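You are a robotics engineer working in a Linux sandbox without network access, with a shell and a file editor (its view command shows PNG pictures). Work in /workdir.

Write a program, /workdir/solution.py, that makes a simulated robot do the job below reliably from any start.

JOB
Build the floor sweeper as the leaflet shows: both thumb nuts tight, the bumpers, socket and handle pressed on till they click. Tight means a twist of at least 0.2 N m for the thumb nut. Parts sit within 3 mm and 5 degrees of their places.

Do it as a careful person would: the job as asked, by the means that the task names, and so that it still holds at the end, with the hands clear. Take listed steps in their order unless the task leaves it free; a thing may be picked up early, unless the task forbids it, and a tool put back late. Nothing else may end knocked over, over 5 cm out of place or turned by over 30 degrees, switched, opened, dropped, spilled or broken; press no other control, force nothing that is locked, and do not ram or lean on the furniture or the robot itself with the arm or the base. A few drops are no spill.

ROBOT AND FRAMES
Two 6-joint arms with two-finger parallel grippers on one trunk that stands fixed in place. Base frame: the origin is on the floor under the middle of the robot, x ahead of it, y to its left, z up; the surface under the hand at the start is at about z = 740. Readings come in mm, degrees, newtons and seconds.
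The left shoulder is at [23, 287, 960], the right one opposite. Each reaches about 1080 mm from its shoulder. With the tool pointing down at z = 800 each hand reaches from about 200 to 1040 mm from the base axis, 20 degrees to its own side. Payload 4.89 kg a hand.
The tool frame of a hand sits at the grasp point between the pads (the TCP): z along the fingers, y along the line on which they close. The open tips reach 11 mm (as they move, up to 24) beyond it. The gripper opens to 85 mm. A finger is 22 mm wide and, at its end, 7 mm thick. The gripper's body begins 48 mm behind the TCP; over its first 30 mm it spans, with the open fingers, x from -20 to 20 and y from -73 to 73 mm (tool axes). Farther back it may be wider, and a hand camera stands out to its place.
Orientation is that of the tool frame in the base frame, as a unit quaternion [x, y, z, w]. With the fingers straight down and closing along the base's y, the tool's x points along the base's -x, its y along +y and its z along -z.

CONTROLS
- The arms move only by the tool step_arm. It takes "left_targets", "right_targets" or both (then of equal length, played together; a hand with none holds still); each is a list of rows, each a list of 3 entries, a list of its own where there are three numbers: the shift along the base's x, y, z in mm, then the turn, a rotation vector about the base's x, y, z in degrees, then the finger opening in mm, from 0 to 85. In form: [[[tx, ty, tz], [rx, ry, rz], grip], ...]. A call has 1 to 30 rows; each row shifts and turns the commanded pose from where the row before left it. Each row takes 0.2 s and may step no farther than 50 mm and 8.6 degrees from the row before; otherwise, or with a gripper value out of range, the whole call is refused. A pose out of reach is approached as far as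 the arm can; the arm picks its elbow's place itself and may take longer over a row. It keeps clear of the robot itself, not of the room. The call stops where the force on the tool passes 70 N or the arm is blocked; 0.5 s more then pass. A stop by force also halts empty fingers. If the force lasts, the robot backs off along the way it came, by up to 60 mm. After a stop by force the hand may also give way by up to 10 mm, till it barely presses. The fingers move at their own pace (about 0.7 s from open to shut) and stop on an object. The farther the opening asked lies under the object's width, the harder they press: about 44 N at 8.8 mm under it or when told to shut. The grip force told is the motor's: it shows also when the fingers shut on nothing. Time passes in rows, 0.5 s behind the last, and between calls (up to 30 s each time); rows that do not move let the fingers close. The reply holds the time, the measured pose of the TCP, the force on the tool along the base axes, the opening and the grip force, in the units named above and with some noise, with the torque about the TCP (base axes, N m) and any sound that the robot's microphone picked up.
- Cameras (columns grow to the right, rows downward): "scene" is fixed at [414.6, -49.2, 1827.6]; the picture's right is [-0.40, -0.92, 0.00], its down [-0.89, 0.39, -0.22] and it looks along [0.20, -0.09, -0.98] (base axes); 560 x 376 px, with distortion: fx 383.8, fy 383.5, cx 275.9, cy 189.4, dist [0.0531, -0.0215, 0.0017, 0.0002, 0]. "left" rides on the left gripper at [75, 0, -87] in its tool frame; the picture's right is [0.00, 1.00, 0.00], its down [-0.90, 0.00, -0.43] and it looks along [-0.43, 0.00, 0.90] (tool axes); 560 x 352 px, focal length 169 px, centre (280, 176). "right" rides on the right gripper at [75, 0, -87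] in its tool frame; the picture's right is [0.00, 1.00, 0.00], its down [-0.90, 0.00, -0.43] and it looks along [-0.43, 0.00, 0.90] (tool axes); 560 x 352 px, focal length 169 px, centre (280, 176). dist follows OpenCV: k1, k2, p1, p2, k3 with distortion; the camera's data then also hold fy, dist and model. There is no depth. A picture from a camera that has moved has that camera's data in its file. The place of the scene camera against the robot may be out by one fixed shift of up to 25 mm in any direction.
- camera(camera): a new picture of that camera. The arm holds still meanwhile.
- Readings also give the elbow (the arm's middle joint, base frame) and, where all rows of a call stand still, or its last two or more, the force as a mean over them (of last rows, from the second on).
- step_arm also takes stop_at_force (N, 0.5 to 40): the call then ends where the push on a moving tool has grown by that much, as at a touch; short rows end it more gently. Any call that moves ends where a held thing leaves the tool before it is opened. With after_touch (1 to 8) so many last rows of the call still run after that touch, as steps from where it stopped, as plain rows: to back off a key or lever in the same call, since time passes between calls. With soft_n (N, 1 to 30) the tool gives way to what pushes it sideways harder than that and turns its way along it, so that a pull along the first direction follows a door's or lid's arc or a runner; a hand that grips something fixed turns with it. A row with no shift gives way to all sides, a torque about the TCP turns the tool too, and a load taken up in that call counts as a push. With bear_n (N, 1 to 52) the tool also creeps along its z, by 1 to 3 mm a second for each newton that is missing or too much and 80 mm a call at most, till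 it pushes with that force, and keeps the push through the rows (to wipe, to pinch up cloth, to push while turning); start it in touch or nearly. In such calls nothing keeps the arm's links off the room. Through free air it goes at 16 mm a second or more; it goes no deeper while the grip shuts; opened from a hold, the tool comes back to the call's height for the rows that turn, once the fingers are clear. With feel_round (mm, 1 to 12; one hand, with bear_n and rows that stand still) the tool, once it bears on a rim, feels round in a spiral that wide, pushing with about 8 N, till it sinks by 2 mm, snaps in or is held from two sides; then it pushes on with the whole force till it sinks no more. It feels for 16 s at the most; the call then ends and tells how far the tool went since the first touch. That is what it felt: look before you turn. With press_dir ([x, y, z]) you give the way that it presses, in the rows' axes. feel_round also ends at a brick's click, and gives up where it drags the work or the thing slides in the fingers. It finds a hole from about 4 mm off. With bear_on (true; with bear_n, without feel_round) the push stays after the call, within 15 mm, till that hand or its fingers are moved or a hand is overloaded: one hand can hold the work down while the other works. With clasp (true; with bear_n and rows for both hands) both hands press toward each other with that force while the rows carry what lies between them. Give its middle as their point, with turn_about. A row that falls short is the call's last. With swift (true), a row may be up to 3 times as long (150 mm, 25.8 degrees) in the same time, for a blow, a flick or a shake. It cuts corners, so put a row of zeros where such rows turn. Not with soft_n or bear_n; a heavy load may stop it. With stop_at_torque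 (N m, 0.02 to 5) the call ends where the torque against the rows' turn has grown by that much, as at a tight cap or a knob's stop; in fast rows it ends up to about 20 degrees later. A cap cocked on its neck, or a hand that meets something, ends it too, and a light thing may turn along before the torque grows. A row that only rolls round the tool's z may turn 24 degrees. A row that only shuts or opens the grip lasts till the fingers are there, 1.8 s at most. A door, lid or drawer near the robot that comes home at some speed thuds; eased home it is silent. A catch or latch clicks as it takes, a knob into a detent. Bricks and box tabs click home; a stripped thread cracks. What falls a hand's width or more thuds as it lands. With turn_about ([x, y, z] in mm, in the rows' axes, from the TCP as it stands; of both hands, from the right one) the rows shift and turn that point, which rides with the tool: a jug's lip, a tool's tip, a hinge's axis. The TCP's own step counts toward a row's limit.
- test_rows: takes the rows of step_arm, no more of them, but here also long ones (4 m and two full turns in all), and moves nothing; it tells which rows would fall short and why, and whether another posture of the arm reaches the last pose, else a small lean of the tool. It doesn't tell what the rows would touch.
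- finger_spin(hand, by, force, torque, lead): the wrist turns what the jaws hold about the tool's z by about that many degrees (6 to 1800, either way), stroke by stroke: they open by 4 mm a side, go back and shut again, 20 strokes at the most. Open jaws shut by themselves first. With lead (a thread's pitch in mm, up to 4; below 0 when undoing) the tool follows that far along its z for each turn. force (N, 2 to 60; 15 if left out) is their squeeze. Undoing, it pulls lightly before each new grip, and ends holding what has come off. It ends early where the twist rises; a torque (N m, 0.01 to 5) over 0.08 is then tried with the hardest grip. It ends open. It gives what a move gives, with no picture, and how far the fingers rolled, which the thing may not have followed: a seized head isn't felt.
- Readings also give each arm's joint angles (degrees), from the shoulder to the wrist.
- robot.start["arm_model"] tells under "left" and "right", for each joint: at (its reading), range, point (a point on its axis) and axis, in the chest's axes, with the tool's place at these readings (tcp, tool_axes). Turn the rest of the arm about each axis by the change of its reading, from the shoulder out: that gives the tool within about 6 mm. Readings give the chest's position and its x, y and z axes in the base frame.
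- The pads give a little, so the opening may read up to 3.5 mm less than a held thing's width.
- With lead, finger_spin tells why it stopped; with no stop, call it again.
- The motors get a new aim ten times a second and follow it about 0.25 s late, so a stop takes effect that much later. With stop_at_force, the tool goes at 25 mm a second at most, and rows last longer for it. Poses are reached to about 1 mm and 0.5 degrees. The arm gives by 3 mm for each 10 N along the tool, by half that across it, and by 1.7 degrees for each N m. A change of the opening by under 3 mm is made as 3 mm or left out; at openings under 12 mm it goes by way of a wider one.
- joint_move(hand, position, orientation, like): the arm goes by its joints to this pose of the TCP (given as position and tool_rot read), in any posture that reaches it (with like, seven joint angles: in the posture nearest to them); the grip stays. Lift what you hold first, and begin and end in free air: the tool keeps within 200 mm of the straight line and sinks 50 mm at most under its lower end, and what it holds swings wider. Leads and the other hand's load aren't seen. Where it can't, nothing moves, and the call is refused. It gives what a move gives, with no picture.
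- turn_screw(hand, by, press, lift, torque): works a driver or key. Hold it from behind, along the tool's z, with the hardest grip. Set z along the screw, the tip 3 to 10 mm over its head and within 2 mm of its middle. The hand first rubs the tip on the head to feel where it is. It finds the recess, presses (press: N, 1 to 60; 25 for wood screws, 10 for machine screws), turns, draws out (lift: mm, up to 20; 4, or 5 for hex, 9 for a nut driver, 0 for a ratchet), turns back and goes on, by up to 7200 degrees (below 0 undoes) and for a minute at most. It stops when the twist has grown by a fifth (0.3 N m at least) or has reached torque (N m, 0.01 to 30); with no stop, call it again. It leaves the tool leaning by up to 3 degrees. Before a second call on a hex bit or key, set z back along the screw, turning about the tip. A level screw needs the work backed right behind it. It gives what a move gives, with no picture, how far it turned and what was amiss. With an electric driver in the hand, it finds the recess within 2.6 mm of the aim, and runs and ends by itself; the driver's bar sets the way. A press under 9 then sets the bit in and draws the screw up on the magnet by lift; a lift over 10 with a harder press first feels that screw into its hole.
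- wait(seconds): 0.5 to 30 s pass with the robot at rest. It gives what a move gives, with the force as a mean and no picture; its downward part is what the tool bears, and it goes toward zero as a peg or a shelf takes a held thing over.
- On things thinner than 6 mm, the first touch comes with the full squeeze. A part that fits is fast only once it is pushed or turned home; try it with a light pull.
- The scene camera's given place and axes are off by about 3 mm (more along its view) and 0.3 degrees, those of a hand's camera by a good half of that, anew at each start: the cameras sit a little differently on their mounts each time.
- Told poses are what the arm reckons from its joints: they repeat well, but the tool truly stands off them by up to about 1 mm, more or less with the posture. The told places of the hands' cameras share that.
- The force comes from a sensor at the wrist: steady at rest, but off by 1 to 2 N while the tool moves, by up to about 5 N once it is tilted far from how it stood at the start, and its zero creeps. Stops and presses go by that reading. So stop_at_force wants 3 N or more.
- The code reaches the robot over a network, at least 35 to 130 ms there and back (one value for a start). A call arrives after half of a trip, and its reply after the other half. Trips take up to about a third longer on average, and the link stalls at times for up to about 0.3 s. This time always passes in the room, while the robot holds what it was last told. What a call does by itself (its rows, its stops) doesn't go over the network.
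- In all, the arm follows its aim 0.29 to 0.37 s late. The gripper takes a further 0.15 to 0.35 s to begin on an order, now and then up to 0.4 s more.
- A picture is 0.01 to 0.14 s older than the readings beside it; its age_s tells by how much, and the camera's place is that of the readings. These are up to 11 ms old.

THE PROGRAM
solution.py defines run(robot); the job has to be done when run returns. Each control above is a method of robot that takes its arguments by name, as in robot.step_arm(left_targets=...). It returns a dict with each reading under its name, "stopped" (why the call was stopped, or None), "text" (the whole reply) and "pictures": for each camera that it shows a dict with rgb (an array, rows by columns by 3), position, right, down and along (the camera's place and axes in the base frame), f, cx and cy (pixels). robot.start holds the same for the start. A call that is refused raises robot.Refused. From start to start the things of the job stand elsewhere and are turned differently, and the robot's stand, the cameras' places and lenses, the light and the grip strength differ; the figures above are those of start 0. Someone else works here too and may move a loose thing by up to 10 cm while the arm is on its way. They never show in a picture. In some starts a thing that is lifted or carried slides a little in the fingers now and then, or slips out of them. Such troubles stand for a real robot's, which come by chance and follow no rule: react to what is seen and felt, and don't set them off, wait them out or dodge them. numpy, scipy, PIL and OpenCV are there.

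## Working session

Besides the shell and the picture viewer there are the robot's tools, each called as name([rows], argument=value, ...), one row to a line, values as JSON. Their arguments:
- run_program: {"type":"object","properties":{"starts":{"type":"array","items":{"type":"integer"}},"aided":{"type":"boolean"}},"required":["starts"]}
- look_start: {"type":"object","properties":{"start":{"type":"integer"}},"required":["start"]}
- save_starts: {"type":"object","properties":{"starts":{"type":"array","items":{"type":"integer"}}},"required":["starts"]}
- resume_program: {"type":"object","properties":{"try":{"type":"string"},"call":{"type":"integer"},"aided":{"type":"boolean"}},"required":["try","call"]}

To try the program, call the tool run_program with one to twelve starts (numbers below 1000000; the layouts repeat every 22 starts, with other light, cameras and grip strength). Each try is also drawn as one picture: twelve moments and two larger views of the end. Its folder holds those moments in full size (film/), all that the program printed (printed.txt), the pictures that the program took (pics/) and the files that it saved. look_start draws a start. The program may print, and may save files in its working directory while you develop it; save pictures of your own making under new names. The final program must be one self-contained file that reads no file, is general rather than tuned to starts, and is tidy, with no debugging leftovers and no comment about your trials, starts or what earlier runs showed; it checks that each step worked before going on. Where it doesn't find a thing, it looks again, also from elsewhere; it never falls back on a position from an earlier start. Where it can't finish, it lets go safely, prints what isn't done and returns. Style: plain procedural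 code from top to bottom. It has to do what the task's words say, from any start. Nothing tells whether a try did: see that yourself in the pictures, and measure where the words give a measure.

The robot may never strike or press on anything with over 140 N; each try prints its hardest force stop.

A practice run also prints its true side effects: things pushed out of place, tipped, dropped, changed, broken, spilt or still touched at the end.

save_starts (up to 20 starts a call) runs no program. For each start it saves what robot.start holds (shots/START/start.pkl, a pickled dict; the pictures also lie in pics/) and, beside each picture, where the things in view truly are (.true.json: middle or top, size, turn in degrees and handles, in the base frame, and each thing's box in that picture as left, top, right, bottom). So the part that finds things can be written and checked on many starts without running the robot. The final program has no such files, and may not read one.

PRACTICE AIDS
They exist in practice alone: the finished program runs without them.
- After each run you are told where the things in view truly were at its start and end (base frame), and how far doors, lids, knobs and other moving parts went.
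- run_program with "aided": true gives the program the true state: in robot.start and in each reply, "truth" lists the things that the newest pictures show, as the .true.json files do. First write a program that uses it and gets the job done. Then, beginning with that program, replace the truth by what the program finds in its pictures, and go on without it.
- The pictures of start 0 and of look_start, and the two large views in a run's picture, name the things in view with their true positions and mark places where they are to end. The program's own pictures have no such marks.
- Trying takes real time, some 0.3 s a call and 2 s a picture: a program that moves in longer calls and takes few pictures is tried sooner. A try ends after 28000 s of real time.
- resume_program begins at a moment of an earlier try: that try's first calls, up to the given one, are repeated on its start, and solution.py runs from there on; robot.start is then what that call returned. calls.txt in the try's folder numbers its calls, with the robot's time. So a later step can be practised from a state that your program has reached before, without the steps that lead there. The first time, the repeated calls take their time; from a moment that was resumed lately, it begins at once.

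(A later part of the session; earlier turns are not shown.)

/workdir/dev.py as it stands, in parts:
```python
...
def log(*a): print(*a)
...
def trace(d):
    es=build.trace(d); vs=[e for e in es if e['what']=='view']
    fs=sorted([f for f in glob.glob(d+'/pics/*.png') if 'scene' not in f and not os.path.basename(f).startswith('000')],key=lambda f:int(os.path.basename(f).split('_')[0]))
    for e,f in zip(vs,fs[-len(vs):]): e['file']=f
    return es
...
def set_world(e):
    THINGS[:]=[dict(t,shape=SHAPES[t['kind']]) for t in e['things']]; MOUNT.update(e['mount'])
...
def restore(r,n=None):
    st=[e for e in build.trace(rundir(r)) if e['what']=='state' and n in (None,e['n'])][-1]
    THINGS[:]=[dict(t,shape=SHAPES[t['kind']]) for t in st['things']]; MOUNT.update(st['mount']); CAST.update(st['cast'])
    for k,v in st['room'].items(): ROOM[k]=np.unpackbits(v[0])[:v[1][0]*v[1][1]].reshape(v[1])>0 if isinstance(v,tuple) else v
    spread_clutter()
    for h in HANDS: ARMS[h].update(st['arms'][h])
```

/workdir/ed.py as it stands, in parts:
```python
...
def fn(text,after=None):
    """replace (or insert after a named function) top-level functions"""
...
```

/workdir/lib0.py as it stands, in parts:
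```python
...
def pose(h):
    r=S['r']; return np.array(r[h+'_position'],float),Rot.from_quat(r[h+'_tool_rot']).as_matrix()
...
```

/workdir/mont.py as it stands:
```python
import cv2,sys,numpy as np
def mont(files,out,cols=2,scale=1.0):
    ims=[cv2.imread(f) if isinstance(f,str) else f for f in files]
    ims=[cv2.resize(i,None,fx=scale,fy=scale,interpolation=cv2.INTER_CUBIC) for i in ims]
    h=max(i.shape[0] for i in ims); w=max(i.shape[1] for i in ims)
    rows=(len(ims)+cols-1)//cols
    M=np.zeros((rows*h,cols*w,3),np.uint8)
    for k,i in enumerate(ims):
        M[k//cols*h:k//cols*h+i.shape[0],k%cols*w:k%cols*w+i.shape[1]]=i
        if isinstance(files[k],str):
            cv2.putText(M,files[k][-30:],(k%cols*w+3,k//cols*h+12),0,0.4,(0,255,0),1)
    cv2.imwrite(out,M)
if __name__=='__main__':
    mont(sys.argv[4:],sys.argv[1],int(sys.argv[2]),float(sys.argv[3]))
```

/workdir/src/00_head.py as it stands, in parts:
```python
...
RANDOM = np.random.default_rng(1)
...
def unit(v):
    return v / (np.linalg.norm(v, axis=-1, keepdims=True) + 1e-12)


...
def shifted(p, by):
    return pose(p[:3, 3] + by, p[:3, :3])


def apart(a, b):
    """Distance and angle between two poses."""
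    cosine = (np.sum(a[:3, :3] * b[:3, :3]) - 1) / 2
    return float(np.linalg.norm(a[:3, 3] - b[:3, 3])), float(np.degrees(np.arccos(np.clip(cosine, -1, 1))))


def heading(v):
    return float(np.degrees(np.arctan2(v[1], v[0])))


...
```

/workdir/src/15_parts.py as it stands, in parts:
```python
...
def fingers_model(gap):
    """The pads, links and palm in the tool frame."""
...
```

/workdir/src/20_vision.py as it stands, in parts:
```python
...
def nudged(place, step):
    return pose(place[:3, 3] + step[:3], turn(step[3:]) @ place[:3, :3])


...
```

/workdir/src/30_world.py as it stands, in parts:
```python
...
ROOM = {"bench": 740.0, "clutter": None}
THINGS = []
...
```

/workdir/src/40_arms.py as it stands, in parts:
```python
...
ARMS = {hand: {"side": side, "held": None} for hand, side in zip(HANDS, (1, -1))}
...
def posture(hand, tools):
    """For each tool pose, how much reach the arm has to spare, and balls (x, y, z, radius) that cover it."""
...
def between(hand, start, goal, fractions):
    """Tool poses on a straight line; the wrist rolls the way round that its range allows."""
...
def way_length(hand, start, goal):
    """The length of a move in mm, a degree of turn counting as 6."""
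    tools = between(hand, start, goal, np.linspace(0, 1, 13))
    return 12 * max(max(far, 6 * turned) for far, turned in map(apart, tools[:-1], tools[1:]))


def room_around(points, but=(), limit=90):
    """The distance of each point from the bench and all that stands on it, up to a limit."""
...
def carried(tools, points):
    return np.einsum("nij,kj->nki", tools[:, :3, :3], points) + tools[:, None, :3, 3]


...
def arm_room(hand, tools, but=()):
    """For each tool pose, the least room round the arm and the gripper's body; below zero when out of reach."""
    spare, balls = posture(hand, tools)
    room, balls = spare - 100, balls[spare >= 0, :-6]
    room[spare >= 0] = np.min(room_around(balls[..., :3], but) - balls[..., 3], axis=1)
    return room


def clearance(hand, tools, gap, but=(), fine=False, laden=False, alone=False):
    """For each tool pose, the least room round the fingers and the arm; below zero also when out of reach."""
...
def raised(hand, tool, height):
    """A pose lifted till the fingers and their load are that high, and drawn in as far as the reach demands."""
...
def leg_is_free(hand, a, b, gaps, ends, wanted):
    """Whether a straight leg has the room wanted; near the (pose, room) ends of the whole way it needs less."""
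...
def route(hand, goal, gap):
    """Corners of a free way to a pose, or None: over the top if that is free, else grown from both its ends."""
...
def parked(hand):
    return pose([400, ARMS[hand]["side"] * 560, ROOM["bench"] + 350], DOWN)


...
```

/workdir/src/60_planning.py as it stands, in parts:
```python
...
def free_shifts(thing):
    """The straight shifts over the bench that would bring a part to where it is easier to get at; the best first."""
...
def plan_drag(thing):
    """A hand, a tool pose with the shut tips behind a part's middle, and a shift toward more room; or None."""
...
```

```bash
cd /workdir; grep -n "TROUBLE" runs/027_start263/log.txt | head -5 | cut -c1-150; ls runs/027_start263 runs/027_start263/pics | head -12
```

```text
386:[195 513s] TROUBLE wheel the wheel had to be drawn into the open first
520:[241 649s] TROUBLE wheel a move was stopped: stopped in row 7 (right hand): the force on the tool passed its limit at 81 N (the readings are from 
534:[248 671s] TROUBLE wheel the hand met something on its way
674:[295 810s] TROUBLE wheel the hand met something on its way
1086:[453 1191s] TROUBLE wheel no wheel was found
runs/027_start263:
calls.txt
film
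film.png
log.txt
pics
printed.txt
solution.py
trace.pkl

runs/027_start263/pics:
000_left.json
```

View /workdir/runs/027_start263/film.png

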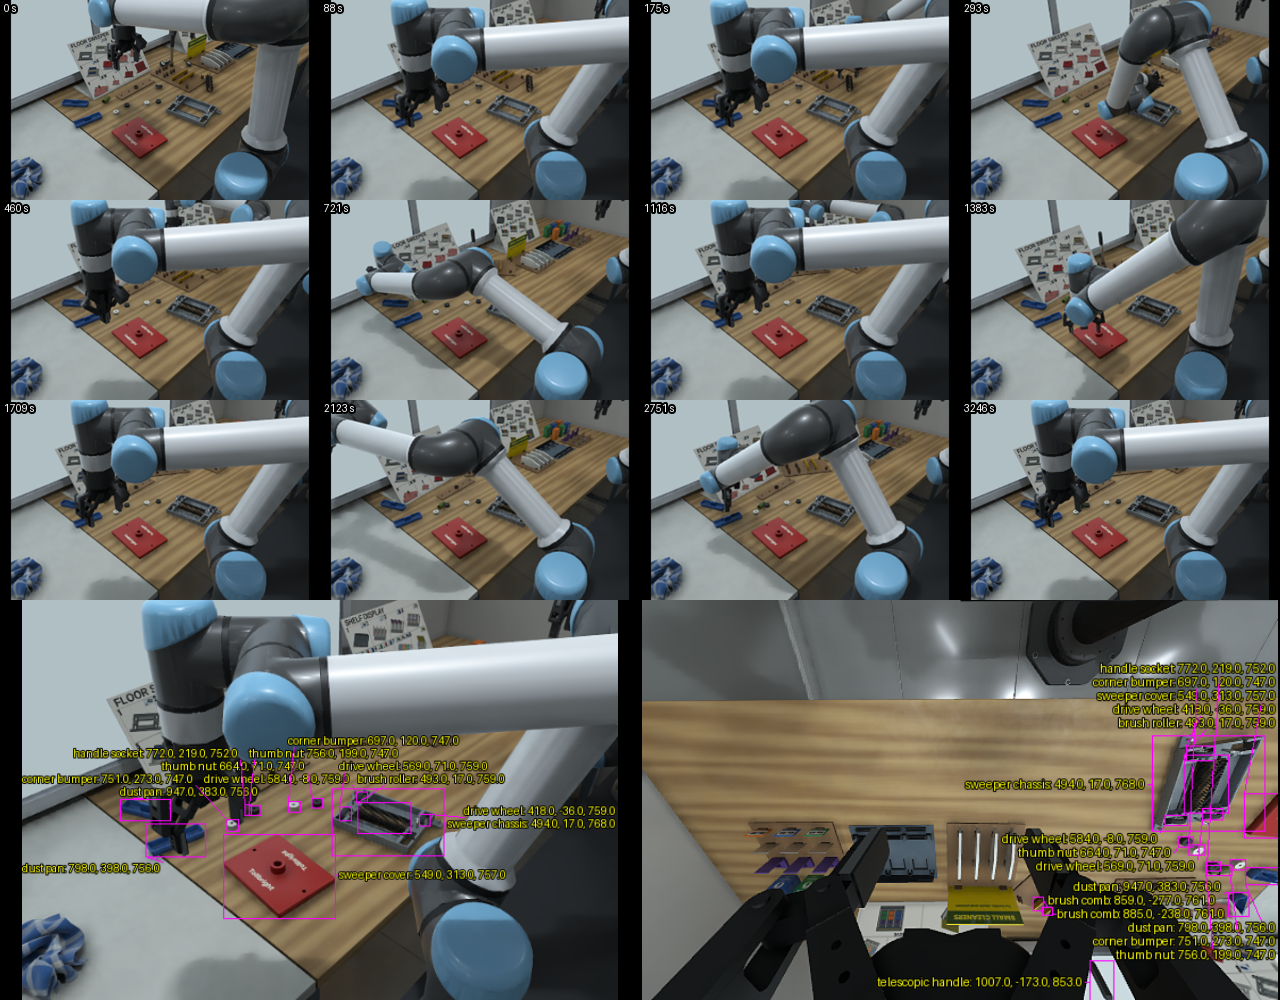

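```bash
cd /workdir && W=170 ./lg 027_start263 180 222; echo; awk '{n=substr($1,2)+0; if (n>=223 && n<=250) print}' runs/027_start263/log.txt | grep -v ' cand ' | tr -s ' ' | cut -c1-200
```

```text
[184 469s] refind wheel [ 909.72 -276.11 753.23] [0.52 0.09 0.85] (0.80 0.80) moved 1.77
[184 469s] drag right 5 [ 26.81 -22.5 0. ] [ 0.24 -0.81 -0.53] [ 0.58 -0.31 0.75]
[185 480s] narrow right 2 (125.17 18.76)
[189 501s] narrow right 2 (101.40 10.10)
[193 510s] drag touch 33.04 [-2.7 -0.8 -0.4]
[195 513s] TROUBLE wheel the wheel had to be drawn into the open first
[196 516s] narrow right 1 (45.06 62.97)
[204 548s] refind wheel [ 940.65 -288.08 767.09] [-0.98 0.19 0. ] (0.00 0.00) moved 16.80
[210 571s] refind wheel [ 927.23 -223.96 773.99] [0.46 0.88 0.06] (0.00 0.00) moved 29.70
[215 585s] refind wheel [ 986. -224.49 750.71] [ 0.48 -0.04 0.88] (0.03 0.03) moved 3.85
[216 588s] NO ROUTE right [ 933.7 -127. 871.7] [ 933.7 -127. 1100. ] (17.81 -169.97)

[223 606s] . step left 13 85.00 p (710.30 98.10 1099.70) F (0.10 -0.40 -0.10) T (0.06 -0.01 0.00) gap 85.10 0.00 
[224 606s] . view left
[224 606s] route left 0 70
[225 610s] . step left 16 85.00 p (749.60 282.80 1099.70) F (0.50 -0.40 -0.50) T (0.06 0.03 0.01) gap 85.10 0.00 
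[226 610s] . view left
[226 610s] route left 0 70
[227 614s] . step left 10 85.00 p (795.70 469.70 1099.60) F (0.60 -0.10 -0.20) T (0.01 0.05 -0.01) gap 85.10 0.10 
[228 614s] . view left
[228 614s] route left 0 70
[229 618s] . step left 17 85.00 p (399.90 559.30 1090.20) F (0.60 0.00 0.40) T (0.01 0.06 0.01) gap 85.10 0.10 
[229 618s] route right 0 70
[230 621s] . step right 11 85.00 p (555.50 -402.70 1100.00) F (-1.00 -0.50 0.00) T (0.07 -0.16 0.00) gap 85.10 0.00 
[231 621s] . view right
[231 621s] route right 0 70
[232 624s] . step right 14 85.00 p (534.10 -88.60 1100.10) F (-1.10 -0.70 0.00) T (0.12 -0.17 0.01) gap 85.10 0.00 
[233 624s] . view right
[233 624s] route right 0 70
[234 628s] . step right 12 85.00 p (735.50 -82.90 1100.10) F (-0.80 -0.50 0.00) T (0.08 -0.13 -0.02) gap 85.10 0.20 
[235 628s] . view right
[235 628s] route right 0 70
[236 632s] . step right 14 85.00 p (797.80 -288.20 1100.00) F (-1.10 -0.30 0.40) T (0.04 -0.15 -0.01) gap 85.10 0.00 
[237 632s] . view right
[237 632s] route right 0 70
[238 634s] . step right 9 85.00 p (798.00 -449.00 1099.70) F (-0.90 0.40 0.10) T (-0.05 -0.11 0.01) gap 85.10 0.00 
[239 634s] . view right
[239 634s] follow chassis [-0.63 -0.22 0.21 -0. 0. 0.04] 0.87
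[239 634s] found bumper [750.86 272.75 751.74] [0.74 0.02 0.67] 0.79
[239 634s] found bumper [696.2 119.23 752.05] [-0.65 0.33 0.69] 0.77
[239 634s] found nut [756.88 198.52 750.14] [-0.56 0.45 -0.69] 0.74
[239 634s] found nut [661.72 70.3 748.27] [ 0.72 -0.23 0.65] 0.66
[239 634s] found wheel [ 984.56 -224.3 753.36] [0.4 0. 0.92] 0.39
[239 634s] found wheel [1103.04 462.16 754.12] [0.97 0.14 0.17] 0.37
[239 634s] route right 0 70
[240 646s] . step right 16 85.00 p (1005.20 -238.10 916.70) F (4.70 -23.50 48.60) T (1.30 1.45 0.58) gap 85.10 0.10 
[240 646s] route right 0 0
[241 649s] . step right 14 85.00 p (1003.70 -241.10 916.60) F (-2.10 -6.10 5.00) T (0.37 -0.05 0.23) gap 85.10 0.00 stops so far: 1, the hardest at 81 N | stopped in row 7 (right hand): the force on t
[241 649s] TROUBLE wheel a move was stopped: stopped in row 7 (right hand): the force on the tool passed its limit at 81 N (the readings are from after the stop); the commanded pose is now the measure
[241 649s] route right 0 170
[242 652s] . step right 10 85.00 p (984.30 -334.60 877.20) F (-1.00 0.00 0.30) T (0.01 -0.15 -0.04) gap 85.10 0.00 stops so far: 1, the hardest at 81 N
[243 653s] . step right 2 85.00 p (983.50 -335.30 878.20) F (-1.10 -0.50 0.20) T (0.07 -0.18 -0.03) gap 85.10 0.10 stops so far: 1, the hardest at 81 N
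[244 653s] . view right
[244 653s] route right 0 250
[245 658s] . step right 23 85.00 p (957.40 -199.10 855.10) F (-0.60 -0.10 0.80) T (0.02 -0.07 0.04) gap 85.10 0.10 stops so far: 1, the hardest at 81 N
[246 658s] . view right
[246 658s] refind wheel [ 999.12 -209.76 754.27] [-0.54 -0.08 -0.84] (0.39 0.39) moved 20.59
[246 658s] pick option right 4.64 6.45 0 0 38 14 0.49 [ 0.46 -0.09 -0.88]
[246 658s] route right 0 170
[247 668s] . step right 25 52.00 p (970.80 -203.60 875.50) F (0.40 -0.30 1.20) T (0.08 0.11 0.02) gap 52.40 0.00 stops so far: 1, the hardest at 81 N
[247 668s] narrow right 1 (68.40 0.00)
[248 671s] . step right 14 52.00 {'stop_at_force': 10} p (969.20 -202.80 829.50) F (-2.80 1.30 -1.20) T (0.16 0.05 -0.03) gap 52.00 0.00 stops so far: 1, the hardest at 81 N | stopped in row 12 (right
[248 671s] TROUBLE wheel the hand met something on its way
[249 673s] . step right 9 52.00 {'stop_at_force': 15} p (951.70 -200.00 866.30) F (0.30 -1.10 0.60) T (0.17 0.08 0.05) gap 52.40 0.10 stops so far: 1, the hardest at 81 N
[249 673s] route right 0 250
[250 680s] . step right 30 52.00 p (400.00 -560.30 1090.40) F (0.00 0.10 0.00) T (-0.02 0.02 0.00) gap 52.40 0.10 stops so far: 1, the hardest at 81 N
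```

```bash
cd /workdir && awk '{n=substr($1,2)+0; if (n>=178 && n<=200) print}' runs/027_start263/log.txt | grep -v ' cand ' | tr -s ' ' | cut -c1-250; cat > /tmp/a.py <<'EOF'
import sys; sys.path.insert(0,'/workdir')
from dev import *
es=trace('runs/027_start263')
last=None
for e in es:
    if e['what']=='view' and e.get('truth') and e['n']<260:
        c=[(t['name'][:12],np.round(t['centre']).tolist()) for t in e['truth'] if t['name'] in('brush comb','telescopic handle')]
        if c and c!=last: print(e['n'],e['hand'],e['file'][-16:],c); last=c
e=[e for e in es if e['what']=='view' and e['n']==184][0]
for t in e['things']: print(t['kind'],t['state'],t['pose'][:3,3],round(heading(t['pose'][:3,0])))
EOF
python3 /tmp/a.py
```

```text
[178 452s] . step left 25 0.00 p (399.40 560.20 1089.70) F (0.20 0.30 0.00) T (-0.04 0.03 -0.01) gap 0.00 34.40 
[178 452s] route right 0 170
[179 460s] . step right 30 85.00 p (907.50 -336.90 878.80) F (-0.90 -0.50 0.00) T (0.07 -0.14 -0.01) gap 85.10 0.00 
[180 461s] . step right 2 85.00 p (916.80 -336.40 849.00) F (-1.70 -0.10 -0.40) T (0.01 -0.25 0.01) gap 85.10 0.10 
[181 461s] . view right
[181 461s] route right 0 170
[182 468s] . step right 30 85.00 p (938.20 -328.40 859.60) F (0.90 -0.20 0.70) T (0.04 0.15 0.02) gap 85.10 0.00 
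[183 469s] . step right 2 85.00 p (938.20 -328.30 817.60) F (0.20 -0.80 0.40) T (0.13 0.03 0.05) gap 85.10 0.00 
[184 469s] . view right
[184 469s] refind wheel [ 909.72 -276.11 753.23] [0.52 0.09 0.85] (0.80 0.80) moved 1.77
[184 469s] drag right 5 [ 26.81 -22.5 0. ] [ 0.24 -0.81 -0.53] [ 0.58 -0.31 0.75]
[184 469s] route right 100 4 6
[185 480s] . step right 5 0.00 p (944.10 -325.70 827.10) F (-0.50 -1.00 0.40) T (0.15 -0.04 0.06) gap 0.00 34.10 
[185 480s] narrow right 2 (125.17 18.76)
[186 482s] . step right 9 0.00 {'stop_at_force': 10} p (940.20 -306.30 846.30) F (0.30 -1.20 0.60) T (0.19 0.06 0.05) gap 0.00 34.30 
[187 488s] . step right 22 0.00 {'stop_at_force': 10} p (896.10 -324.40 943.50) F (-0.20 -0.20 -0.10) T (0.09 -0.07 -0.03) gap 0.00 33.90 
[188 494s] . step right 30 0.00 p (727.20 -255.40 933.90) F (1.70 -1.20 1.50) T (0.23 0.31 0.02) gap 0.00 34.40 
[189 501s] . step right 29 0.00 p (793.70 -265.20 829.60) F (1.00 -0.90 2.00) T (0.32 0.17 -0.02) gap 0.00 34.70 
[189 501s] narrow right 2 (101.40 10.10)
[190 506s] . step right 19 0.00 {'stop_at_force': 10} p (883.60 -253.60 810.10) F (-5.60 -2.80 4.50) T (0.19 0.09 -0.05) gap 0.00 34.60 
[191 507s] . step right 3 0.00 {'stop_at_force': 10} p (891.90 -252.90 811.70) F (-6.20 -2.20 4.80) T (0.20 0.07 -0.03) gap 0.00 34.40 
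[192 508s] . step right 3 0.00 p (892.00 -252.80 811.70) F (-6.00 -2.70 5.00) T (0.18 0.07 -0.03) gap 0.00 34.20 
[193 510s] . step right 15 0.00 {'stop_at_force': 3} p (892.40 -252.90 810.20) F (-2.70 -0.80 -0.40) T (0.15 0.11 0.02) gap 0.00 34.20 stopped in row 3 (right hand): TOUCH the tool got
[193 510s] drag touch 33.04 [-2.7 -0.8 -0.4]
[194 512s] . step right 8 0.00 {'stop_at_force': 9} p (919.40 -273.50 813.00) F (0.00 -0.60 1.60) T (0.22 0.04 0.06) gap 0.00 34.10 stopped in row 8 (right hand): TOUCH the tool got
[195 513s] . step right 2 0.00 p (918.60 -274.50 813.80) F (0.30 -0.90 1.60) T (0.24 0.11 0.05) gap 0.00 34.10 
[195 513s] TROUBLE wheel the wheel had to be drawn into the open first
[196 516s] . step right 9 0.00 {'stop_at_force': 15} p (908.30 -241.70 834.70) F (0.60 -1.50 1.30) T (0.26 0.10 0.00) gap 0.00 34.30 
[196 516s] route right 0 0
[196 516s] narrow right 1 (45.06 62.97)
[197 523s] . step right 30 0.00 {'stop_at_force': 10} p (922.80 -238.60 843.70) F (-3.90 -1.20 0.40) T (0.21 0.15 -0.08) gap 0.00 34.90 
[198 530s] . step right 30 0.00 {'stop_at_force': 10} p (937.80 -234.40 853.10) F (-4.40 0.30 0.60) T (0.18 0.06 -0.01) gap 0.00 34.80 
[199 535s] . step right 25 0.00 {'stop_at_force': 10} p (950.80 -233.10 860.10) F (-0.10 -1.00 0.50) T (0.16 -0.03 0.05) gap 0.00 34.70 
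[200 538s] . step right 7 85.00 p (958.60 -236.70 865.40) F (-0.50 -0.60 0.50) T (0.10 -0.08 0.00) gap 85.10 0.00 
5 left ics/006_left.png [('brush comb', [695.0, -195.0, 761.0]), ('brush comb', [742.0, -195.0, 761.0])]
201 right cs/237_right.png [('brush comb', [771.0, -251.0, 761.0]), ('brush comb', [816.0, -235.0, 761.0])]
244 right cs/284_right.png [('brush comb', [794.0, -269.0, 767.0]), ('brush comb', [834.0, -246.0, 766.0])]
255 left ics/296_left.png [('brush comb', [809.0, -287.0, 766.0]), ('brush comb', [847.0, -260.0, 766.0])]
leaflet fixed [922.31  67.99 740.01] 1
chassis built [493.35  17.23 740.  ] 10
cover loose [548.14 312.3  739.79] 175
pan loose [795.8  398.09 738.46] -101
pan loose [952.07 365.27 738.35] -142
socket loose [865.64 241.05 749.83] -160
roller built [493.35  17.23 759.3 ] 100
rack fixed [ 694.55 -195.95  739.95] 0
strip fixed [839.18  58.97 739.99] 90
comb loose [ 691.17 -195.34  760.83] 90
comb loose [ 737.88 -195.32  760.74] 90
handle loose [ 860.96 -261.31  747.88] 90
wheel built [582.97  -7.76 759.3 ] -80
wheel loose [ 913.88 -237.46  751.16] -54
wheel built [569.24  71.05 759.3 ] -80
bumper loose [749.8  273.1  747.11] 161
bumper loose [696.24 119.27 749.19] 149
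nut loose [756.4  199.69 748.17] 99
nut loose [662.07  70.15 742.57] -102
wheel loose [ 909.94 -275.92  751.48] 31
```

```bash
cd /workdir && grep -n "" runs/027_start263/calls.txt | sed -n '186,192p' | cut -c1-400; cat > /tmp/a.py <<'EOF'
import sys; sys.path.insert(0,'/workdir')
from dev import *
es=trace('runs/027_start263')
print([ (e['n'],e['tag']) for e in es if e['what']=='state'])
n=[e['n'] for e in es if e['what']=='state' and e['n']<184][-1]
restore('027_start263',n)
e=[e for e in es if e['what']=='view' and e['n']==184][0]
set_world(e)
ARMS['left']['tool']=parked('left')
z=unit(np.array([0.24,-0.81,-0.53])); x=np.array([0.58,-0.31,0.75]); x=unit(x-z*(x@z))
goal=pose([892,-252.8,811.7],np.column_stack([x,np.cross(z,x),z]))
tools=np.array([shifted(goal,np.array([-98.3,-12.4,17.9])*k) for k in np.linspace(0,1,11)])
for g in (0,85): print(g,clearance('right',tools,g))
print(arm_room('right',tools))
sp,balls=posture('right',tools)
for k in (0,3,5,7,10): print((room_around(balls[k,:-6,:3])-balls[k,:-6,3]).round())
EOF
python3 /tmp/a.py
```

```text
186:186 482.5 s step_arm
187:187 487.7 s step_arm
188:188 494.4 s step_arm
189:189 501.0 s step_arm
190:190 505.6 s step_arm
191:191 507.0 s step_arm
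192:192 508.4 s step_arm
[(55, 'stock'), (82, 'roller'), (126, 'wheel'), (177, 'wheel'), (347, 'wheel'), (1347, 'end')]
0 [ 5.67 -0.58 -6.21 -4.82 -6.25 -4.3   5.16 11.07 12.81 16.62 21.31]
85 [-5.42  2.45 12.28 18.51 14.99 11.8   7.89  1.3   1.35  5.89 13.37]
[28.02 34.8  28.77 22.76 18.99 15.8  14.52 15.07 16.81 20.62 25.31]
[42. 62. 42. 47. 45. 40. 42. 42. 42. 42. 42. 42. 42. 28. 35. 35. 35. 35. 35. 35. 35.]
[23. 53. 41. 47. 45. 40. 42. 42. 42. 42. 42. 42. 42. 42. 35. 35. 35. 35. 35. 35. 35.]
[16. 53. 46. 47. 45. 40. 42. 42. 42. 42. 42. 42. 42. 42. 35. 35. 35. 35. 35. 35. 35.]
[15. 57. 49. 47. 45. 40. 42. 42. 42. 42. 42. 42. 42. 42. 35. 35. 35. 35. 35. 35. 35.]
[25. 68. 49. 47. 45. 40. 42. 42. 42. 42. 42. 42. 42. 42. 35. 35. 35. 35. 35. 35. 35.]
```

```bash
cd /workdir && cat src/10_solids.py; grep -n "def tip_of" -A40 src/15_parts.py; grep -n '"handle"\|"rack"\|"strip"\|"leaflet"' -A3 src/15_parts.py | head -40
```

```text
# ---------------------------------------------------------------- solid models

BENCH, DARK, WHITE, GREY, YELLOW, BLUE, RED, GREEN, BRISTLE, RUBBER, STEEL, HIDDEN = range(12)
BLACKS = {DARK, BRISTLE, RUBBER}
NOTHING = -1


def box(xs, ys, zs, paint):
    return np.array(list(itertools.product(xs, ys, zs)), float), paint


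def lathe(profile, paint, at=(0, 0), sides=24):
    """A convex solid turned about z, from (radius, height) pairs."""
    around = (np.arange(sides) + 0.5) * 2 * np.pi / sides
    grow = 2 / (1 + np.cos(np.pi / sides))
    return np.array([[at[0] + grow * r * np.cos(a), at[1] + grow * r * np.sin(a), z]
                     for r, z in profile for a in around]), paint


def model(solids, spacing=2.0, least=1):
    """The face planes of convex solids, with sample points along their edges and on their skin."""
    planes, first, edges, facets = [], [], [], []
    for corners, paint in solids:
        hull = ConvexHull(corners)
        first.append(len(planes))
        planes.extend(np.unique(hull.equations.round(5), axis=0))
        facets.extend((corners[three], plane[:3], paint) for three, plane in zip(hull.simplices, hull.equations))
        for i, j in np.argwhere(hull.neighbors > np.arange(len(hull.simplices))[:, None]):
            one, two = hull.equations[i, :3], hull.equations[hull.neighbors[i, j], :3]
            if one @ two < 0.9999:
                a, b = corners[np.delete(hull.simplices[i], j)]
                count = max(least, round(np.linalg.norm(b - a) / spacing))
                edges.extend([a + (b - a) * (k + 0.5) / count, unit(b - a), one, two] for k in range(count))
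    edges, corners = np.array(edges).reshape(-1, 4, 3), np.vstack([c for c, _ in solids])
    middle = (corners.min(axis=0) + corners.max(axis=0)) / 2
    shape = {"solids": solids, "planes": np.array(planes), "first": np.array(first), "corners": corners,
             "paint": np.array([paint for _, paint in solids]), "middle": middle,
             "half": corners.max(axis=0) - middle, "radius": np.linalg.norm(corners - middle, axis=1).max(),
             "point": edges[:, 0], "tangent": edges[:, 1], "one": edges[:, 2], "two": edges[:, 3]}
    triangles, normals, colours = (np.array(column) for column in zip(*facets))
    area = np.linalg.norm(np.cross(triangles[:, 1] - triangles[:, 0], triangles[:, 2] - triangles[:, 0]), axis=1)
    chosen = RANDOM.choice(len(area), 1500, p=area / area.sum())
    skin = np.einsum("nk,nkj->nj", RANDOM.dirichlet([1, 1, 1], len(chosen)), triangles[chosen])
    outside = np.flatnonzero(distance_to(shape, skin + 0.03 * normals[chosen]) > 0)[:400]
    shape.update(skin=skin[outside], skin_normal=normals[chosen[outside]], skin_paint=colours[chosen[outside]],
                 hull=np.vstack([edges[np.sum(edges[:, 2] * edges[:, 3], axis=1) < 0.9, 0], skin[outside]]))
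    return shape


def cast(shape, eye, rays):
    """Depth, paint and surface normal where rays from one eye first meet a model."""
    normals, first = shape["planes"][:, :3].astype(np.float32), shape["first"]
    slope = normals @ rays.T.astype(np.float32)
    slope[np.abs(slope) < 1e-7] = 1e-7
    depth = -(normals @ eye + shape["planes"][:, 3]).astype(np.float32)[:, None] / slope
    enter, leave = np.where(slope < 0, depth, -np.inf), np.where(slope > 0, depth, np.inf)
    best, face, paint = np.full(len(rays), 1e6), np.zeros(len(rays), int), np.full(len(rays), NOTHING)
    for begin, end, colour in zip(first, np.append(first[1:], len(normals)), shape["paint"]):
        near = enter[begin:end].max(axis=0)
        hit = np.flatnonzero((near < leave[begin:end].min(axis=0)) & (near > 0) & (near < best))
        best[hit], paint[hit] = near[hit], colour
        face[hit] = begin + enter[begin:end, hit].argmax(axis=0)
    return best, paint, np.where(paint[:, None] == NOTHING, 0, normals[face])


def distance_to(shape, points):
    """A lower bound of the distance from each point to a model, below zero inside it."""
    height = shape["planes"][:, :3].astype(np.float32) @ points.T.astype(np.float32)
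    height += shape["planes"][:, 3:].astype(np.float32)
    return np.min([solid.max(axis=0) for solid in np.split(height, shape["first"][1:])], axis=0)


86:def tip_of(gap):
87-    """How far the finger tips reach beyond the TCP: the fingers swing on links."""
88-    return float(np.sqrt(57.5 ** 2 - (gap / 2 - 5.5) ** 2) - 33.2)
89-
90-
91-@functools.cache
92-def fingers_model(gap):
93-    """The pads, links and palm in the tool frame."""
94-    half, tip = gap / 2, tip_of(gap)
95-    solids = [box((-20, 20), (-36, 36), (-70, -52), HIDDEN), box((-34, 34), (-36, 36), (-90, -66), HIDDEN)]
96-    sections = ((11, [(half, tip), (half + 7.5, tip), (half, tip - 38), (half + 7.5, tip - 38)]),
97-                (8, [(half + 5, tip - 6), (half + 11, tip - 8), (half + 14, tip - 40), (half + 5, tip - 40)]),
98-                (19.5, [(half + 1, tip - 46), (half + 6, tip - 41), (half + 13, tip - 43), (half + 15, tip - 49),
99-                        (21, -66), (6, -66)]),
100-                (14, [(half + 8, tip - 43), (half + 29, tip - 47), (half + 33, tip - 55), (half / 2 + 50, -68),
101-                      (21, -68)]))
102-    for s, (wide, corners) in itertools.product((-1, 1), sections):
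103-        solids.append((np.array([[x, s * y, z] for x in (-wide, wide) for y, z in corners]), HIDDEN))
104-    return model(solids)
105-
106-
71:    "handle": model([lathe([(11.2, 132), (11.2, 204.3), (7.4, 210.4)], RUBBER), lathe([(8, 30), (8, 140)], STEEL),
72-                     lathe([(7, 0), (8, 1.5), (8, 30)], HIDDEN)]),
73:    "rack": model(rack_solids(), 4.0),
74:    "leaflet": model([(np.array([[x + back, y, z] for x, z in ((0, 0), (127, 285)) for back in (0, 3)
75-                                 for y in (-210, 210)]), WHITE),
76-                      (np.array([[x, y, z] for x, z in ((3, 0), (190, 0), (115, 250)) for y in (-150, 150)]), HIDDEN),
77-                      box((3, 190), (-210, 210), (0, 1), HIDDEN)], 8.0),
78:    "strip": model([box((-125, 125), (-23.5, 23.5), (0, 8), BENCH), lathe([(11, 8), (11, 20)], BENCH, sides=12)]
79-                   + [lathe([(2.2, 8), (2.2, 17)], BENCH, (x, 0), 8) for x in (-104, -52, 52, 104)], 3.0),
80-}
81:ROUND = ("roller", "wheel", "nut", "bumper", "socket", "handle")
82:COUNTS = {"chassis": 1, "cover": 1, "pan": 2, "comb": 2, "handle": 1, "roller": 1, "socket": 1,
83-          "wheel": 4, "nut": 2, "bumper": 2}
84-
85-
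```

```bash
cd /workdir && cat >> /tmp/a.py <<'EOF'
print('---')
f=fingers_model(0); print(len(f['hull']),len(f['corners']))
print('dense',room_around(carried(tools,f['hull'])).min(axis=1))
print('start',e['tool'][:3,3],[clearance('right',e['tool'][None],g) for g in (0,85)])
ARMS['right'].update(tool=e['tool'],aim=e['tool'],gap=85.,grip=85.,held=None)
for s in range(6):
    t0=time.process_time(); c=route('right',goal,0)
    if c is None: continue
    T=np.vstack([between('right',a,b,np.linspace(0,1,2+int(way_length('right',a,b)/4))) for a,b in zip([e['tool']]+c,c)])
    print(len(c),len(T)*4,[clearance('right',T,g).min() for g in (0,85)],room_around(carried(T,f['hull'])).min(),time.process_time()-t0)
EOF
python3 /tmp/a.py | sed -n '/---/,$p'
```

```text
---
2340 92
dense [ 4.68 -0.58 -7.41 -6.97 -6.78 -5.03  4.81 14.64 24.48 32.41 38.95]
start [ 938.2 -328.3  817.6] [array([19.47]), array([19.47])]
route right 34 4 5
8 1932 [np.float64(5.667659282684326), np.float64(-7.3118767738342285)] 4.677307605743408 1.2440431399999998
route right 91 5 5
9 1640 [np.float64(5.667659282684326), np.float64(-6.1396331787109375)] 4.677307605743408 1.1997788900000002
route right 49 5 5
9 1940 [np.float64(5.667659282684326), np.float64(-7.810833930969238)] 4.677307605743408 1.04890317
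route right 64 6 5
10 2244 [np.float64(1.1976323127746582), np.float64(-7.616413116455078)] 0.46987485885620117 1.1251245590000005
route right 122 4 7
10 2448 [np.float64(-1.511688232421875), np.float64(-6.783499240875244)] 4.677307605743408 1.9051420299999995
route right 58 6 5
10 2100 [np.float64(-7.234436511993408), np.float64(-5.415184020996094)] -6.9393696784973145 1.4084475789999997
```

```bash
cd /workdir && cat > /tmp/p.py <<'EOF'
import sys; sys.path.insert(0,'/workdir')
from ed import *
fn('''def leg_is_free(hand, a, b, ends, wanted):
    """Whether a straight leg has the room wanted. It needs less near the ends of the whole way, if they have less.

    The ends are given as a pose and its room, for each opening that the fingers have on the way.
    """
    tools = between(hand, a, b, np.linspace(1, 0, 1 + int(way_length(hand, a, b) / 4), endpoint=False))
    spaced = np.arange(len(tools)) % round(wanted / 6) == 0
    for gap, pair in ends.items():
        need = np.full(len(tools), float(wanted))
        for end, room in pair:
            gone, least = np.linalg.norm(tools[:, :3, 3] - end[:3, 3], axis=1), max(room, -5) - 2
            need = np.minimum(need, np.maximum(least + np.maximum(0, gone - 40) * wanted / 150,
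                                               np.minimum(least + gone / 5, 4)))
        tried = spaced | (need < 10)
        if np.any(clearance(hand, tools[tried], gap, laden=True) < need[tried]):
            return False
    return True


def route(hand, goal, gap):
    """Corners of a free way to a pose, or None: over the top if that is free, else grown from both its ends."""
    start = ARMS[hand]["aim"]
    ends = {opening: [(end, clearance(hand, end[None], opening, laden=True)[0]) for end in (start, goal)]
            for opening in {round(gap), round(ARMS[hand]["gap"])}}
    for height in [0] * (apart(start, goal)[0] < 90) + [70, 110, 170, 250, 330]:
        corners = [start, raised(hand, start, height), raised(hand, goal, height), goal]
        if all(leg_is_free(hand, a, b, ends, 24) for a, b in zip(corners, corners[1:])):
            log("route", hand, 0, height)
            return [b for a, b in zip(corners, corners[1:]) if b is goal or max(apart(a, b)) > 0.5]
    ways, (_, goal_room) = ([[start]], [[goal]]), ends[round(gap)][1]
    for attempt in range(1200 * (goal_room > -7)):
        side = int(len(ways[1]) < len(ways[0]))
        way, size = ways[side][RANDOM.integers(len(ways[side]))], RANDOM.uniform(0.1, 1)
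        corner = nudged(way[-1], size * RANDOM.normal([-40, 0, 40, 0, 0, 0], [80, 80, 40, 12, 12, 30]))
        corner, wanted = raised(hand, corner, RANDOM.uniform(0, 330) * size), max(6.0, 18 - attempt / 30)
        if corner[2, 3] < ROOM["bench"] + 500 and leg_is_free(hand, way[-1], corner, ends, wanted):
            ways[side].append(way + [corner])
            forth, back = ways[0][-1], ways[1][-1]
            if leg_is_free(hand, forth[-1], back[-1], ends, wanted):
                log("route", hand, attempt + 1, len(forth), len(back))
                return forth[1:] + back[::-1]
    log("NO ROUTE", hand, start[:3, 3], goal[:3, 3], {g: [round(room, 1) for _, room in pair] for g, pair in ends.items()})
    return None
''')
EOF
python3 /tmp/p.py; cat >> /tmp/a.py <<'EOF'
print('--- drags')
thing=[t for t in THINGS if t['kind']=='wheel'][-1]
thing['pose']=[x for x in es if x['what']=='fit' and x['n']==184][0]['place']
allsh=free_shifts(thing); print(len(allsh))
import dev
for sh in allsh[:25]:
    dev.free_shifts=lambda t: [sh]
    t0=time.process_time(); r=plan_drag(thing); print('    ',sh,r is not None,round(time.process_time()-t0,1))
EOF
python3 /tmp/a.py | sed -n '/---/,$p'; grep -c narrow runs/027*/log.txt; grep -h "narrow" runs/027*/log.txt | awk '{print $6,$7}' | tr '\n' ' ' | cut -c1-1500
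```

```text
---
2340 92
dense [ 4.68 -0.58 -7.41 -6.97 -6.78 -5.03  4.81 14.64 24.48 32.41 38.95]
start [ 938.2 -328.3  817.6] [array([19.47]), array([19.47])]
route right 138 5 6
10 1828 [np.float64(5.341776371002197), np.float64(-6.236216068267822)] 4.677307605743408 1.9285733299999999
route right 125 4 7
10 1924 [np.float64(4.943883419036865), np.float64(-6.107404708862305)] 4.677307605743408 1.886904469
route right 311 5 4
8 1492 [np.float64(5.474782466888428), np.float64(-5.926677703857422)] 4.677307605743408 2.4788787690000005
route right 1053 4 4
7 1952 [np.float64(5.439182758331299), np.float64(-6.09352970123291)] 4.677307605743408 7.140947317999999
route right 334 2 8
9 1844 [np.float64(4.7704548835754395), np.float64(-5.557280540466309)] 4.306650638580322 3.1709427100000003
route right 543 5 8
12 2296 [np.float64(4.207056522369385), np.float64(-5.620988368988037)] 4.162501811981201 4.556530597999998
--- drags
35
     [ -0. -60.   0.] False 0.3
     [-10.42 -59.09   0.  ] False 0.2
     [-20.52 -56.38   0.  ] False 0.2
     [ 10.42 -59.09   0.  ] False 0.2
     [ 20.52 -56.38   0.  ] False 0.3
     [60.  0.  0.] False 0.2
drag right 1 [ 30.   -51.96   0.  ] [-0.06 -0.43 -0.9 ] [ 0.91  0.34 -0.22]
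     [ 30.   -51.96   0.  ] True 0.2
drag right 3 [ 30.31 -17.5    0.  ] [-0.06 -0.37 -0.93] [ 0.78  0.56 -0.28]
     [ 30.31 -17.5    0.  ] True 0.2
     [ 15.63 -88.63   0.  ] False 0.2
drag right 3 [ 26.81 -22.5    0.  ] [-0.08 -0.33 -0.94] [ 0.76  0.59 -0.27]
     [ 26.81 -22.5    0.  ] True 0.2
     [ 59.09 -10.42   0.  ] False 0.2
drag right 3 [ 22.5  -26.81   0.  ] [-0.1  -0.35 -0.93] [ 0.86  0.44 -0.25]
     [ 22.5  -26.81   0.  ] True 0.2
     [ 38.57 -45.96   0.  ] False 0.3
     [ 30.78 -84.57   0.  ] False 0.2
drag right 3 [ 32.89 -11.97   0.  ] [ 0.15  0.38 -0.91] [ 0.29 -0.9  -0.32]
     [ 32.89 -11.97   0.  ] True 0.2
     [ 17.5  -30.31   0.  ] False 0.3
drag right 1 [ 11.97 -32.89   0.  ] [-0.07 -0.4  -0.91] [ 0.92  0.33 -0.22]
     [ 11.97 -32.89   0.  ] True 0.2
     [ 45.96 -38.57   0.  ] False 0.3
drag right 4 [ 17.32 -10.     0.  ] [ 0.09  0.43 -0.9 ] [ 0.28 -0.88 -0.39]
     [ 17.32 -10.     0.  ] True 0.2
drag right 6 [19.7  -3.47  0.  ] [ 0.1   0.38 -0.92] [ 0.38 -0.87 -0.32]
     [19.7  -3.47  0.  ] True 0.1
     [ -0. -90.   0.] False 0.2
     [ 51.96 -30.     0.  ] False 0.2
drag right 9 [20.  0.  0.] [ 0.09  0.34 -0.94] [ 0.5  -0.83 -0.25]
     [20.  0.  0.] True 0.2
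     [ 45.   -77.94   0.  ] False 0.2
drag right 3 [18.79 -6.84  0.  ] [ 0.1   0.4  -0.91] [ 0.64 -0.73 -0.24]
     [18.79 -6.84  0.  ] True 0.2
runs/027_start222/log.txt:7
runs/027_start232/log.txt:9
runs/027_start255/log.txt:7
runs/027_start256/log.txt:7
runs/027_start257/log.txt:12
runs/027_start258/log.txt:10
runs/027_start259/log.txt:12
runs/027_start260/log.txt:6
runs/027_start261/log.txt:7
runs/027_start262/log.txt:9
runs/027_start263/log.txt:8
runs/027_start264/log.txt:9
(98.17 0.51) (105.23 0.00) (7.67 21.53) (29.82 1.46) (12.78 27.03) (25.27 0.09) (28.86 0.00) (19.58 39.26) (39.49 4.20) (3.56 6.52) (11.02 14.79) (11.11 16.38) (29.57 0.49) (7.80 1.13) (23.34 0.00) (33.86 0.08) (25.09 6.62) (65.21 0.00) (55.57 4.87) (25.71 0.23) (7.83 1.42) (34.17 0.30) (7.86 1.20) (28.89 0.00) (28.95 2.45) (25.21 0.41) (9.91 22.68) (33.48 0.31) (8.17 8.09) (29.51 1.45) (2.36 13.54) (79.86 0.00) (46.26 5.67) (58.44 3.11) (88.41 0.00) (28.54 3.50) (27.95 0.00) (33.82 0.45) (8.17 1.99) (34.01 0.36) (7.68 0.31) (24.76 37.07) (12.45 4.48) (66.81 8.27) (2.26 4.98) (32.01 0.00) (29.39 0.83) (8.57 9.17) (34.34 0.18) (8.21 1.88) (29.81 0.00) (78.12 1.31) (6.04 9.91) (29.95 0.00) (23.63 3.67) (27.23 2.68) (29.70 7.25) (25.53 0.00) (2.81 11.57) (6.33 8.03) (34.95 0.01) (7.09 0.82) (34.33 0.51) (7.60 0.73) (24.73 0.00) (25.22 0.10) (7.31 0.37) (34.01 0.50) (7.65 1.39) (29.90 1.28) (14.75 4.15) (25.75 6.11) (73.54 8.72) (34.12 0.20) (7.30 0.33) (29.87 0.07) (28.86 0.00) (29.84 0.00) (4.05 11.50) (23.75 0.00) (34.26 0.36) (25.15 0.51) (7.66 0.36) (34.18 2.42) (48.20 5.30) (39.30 1.74) (8.84 41.45) (19.00 0.00) (32.72 0.00) (125.17 18.76) (101.40 10.10) (45.06 62.97) (68.40 0.00) (91.40 19.64) (29.10 0.00) (48.09 15.08) (34.51 0.46) (7.70 1.44) (5.98 9.96) (29.72 0.27) (28.86 0.00) (22.66 0.00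) (29.69 0.00) 
```

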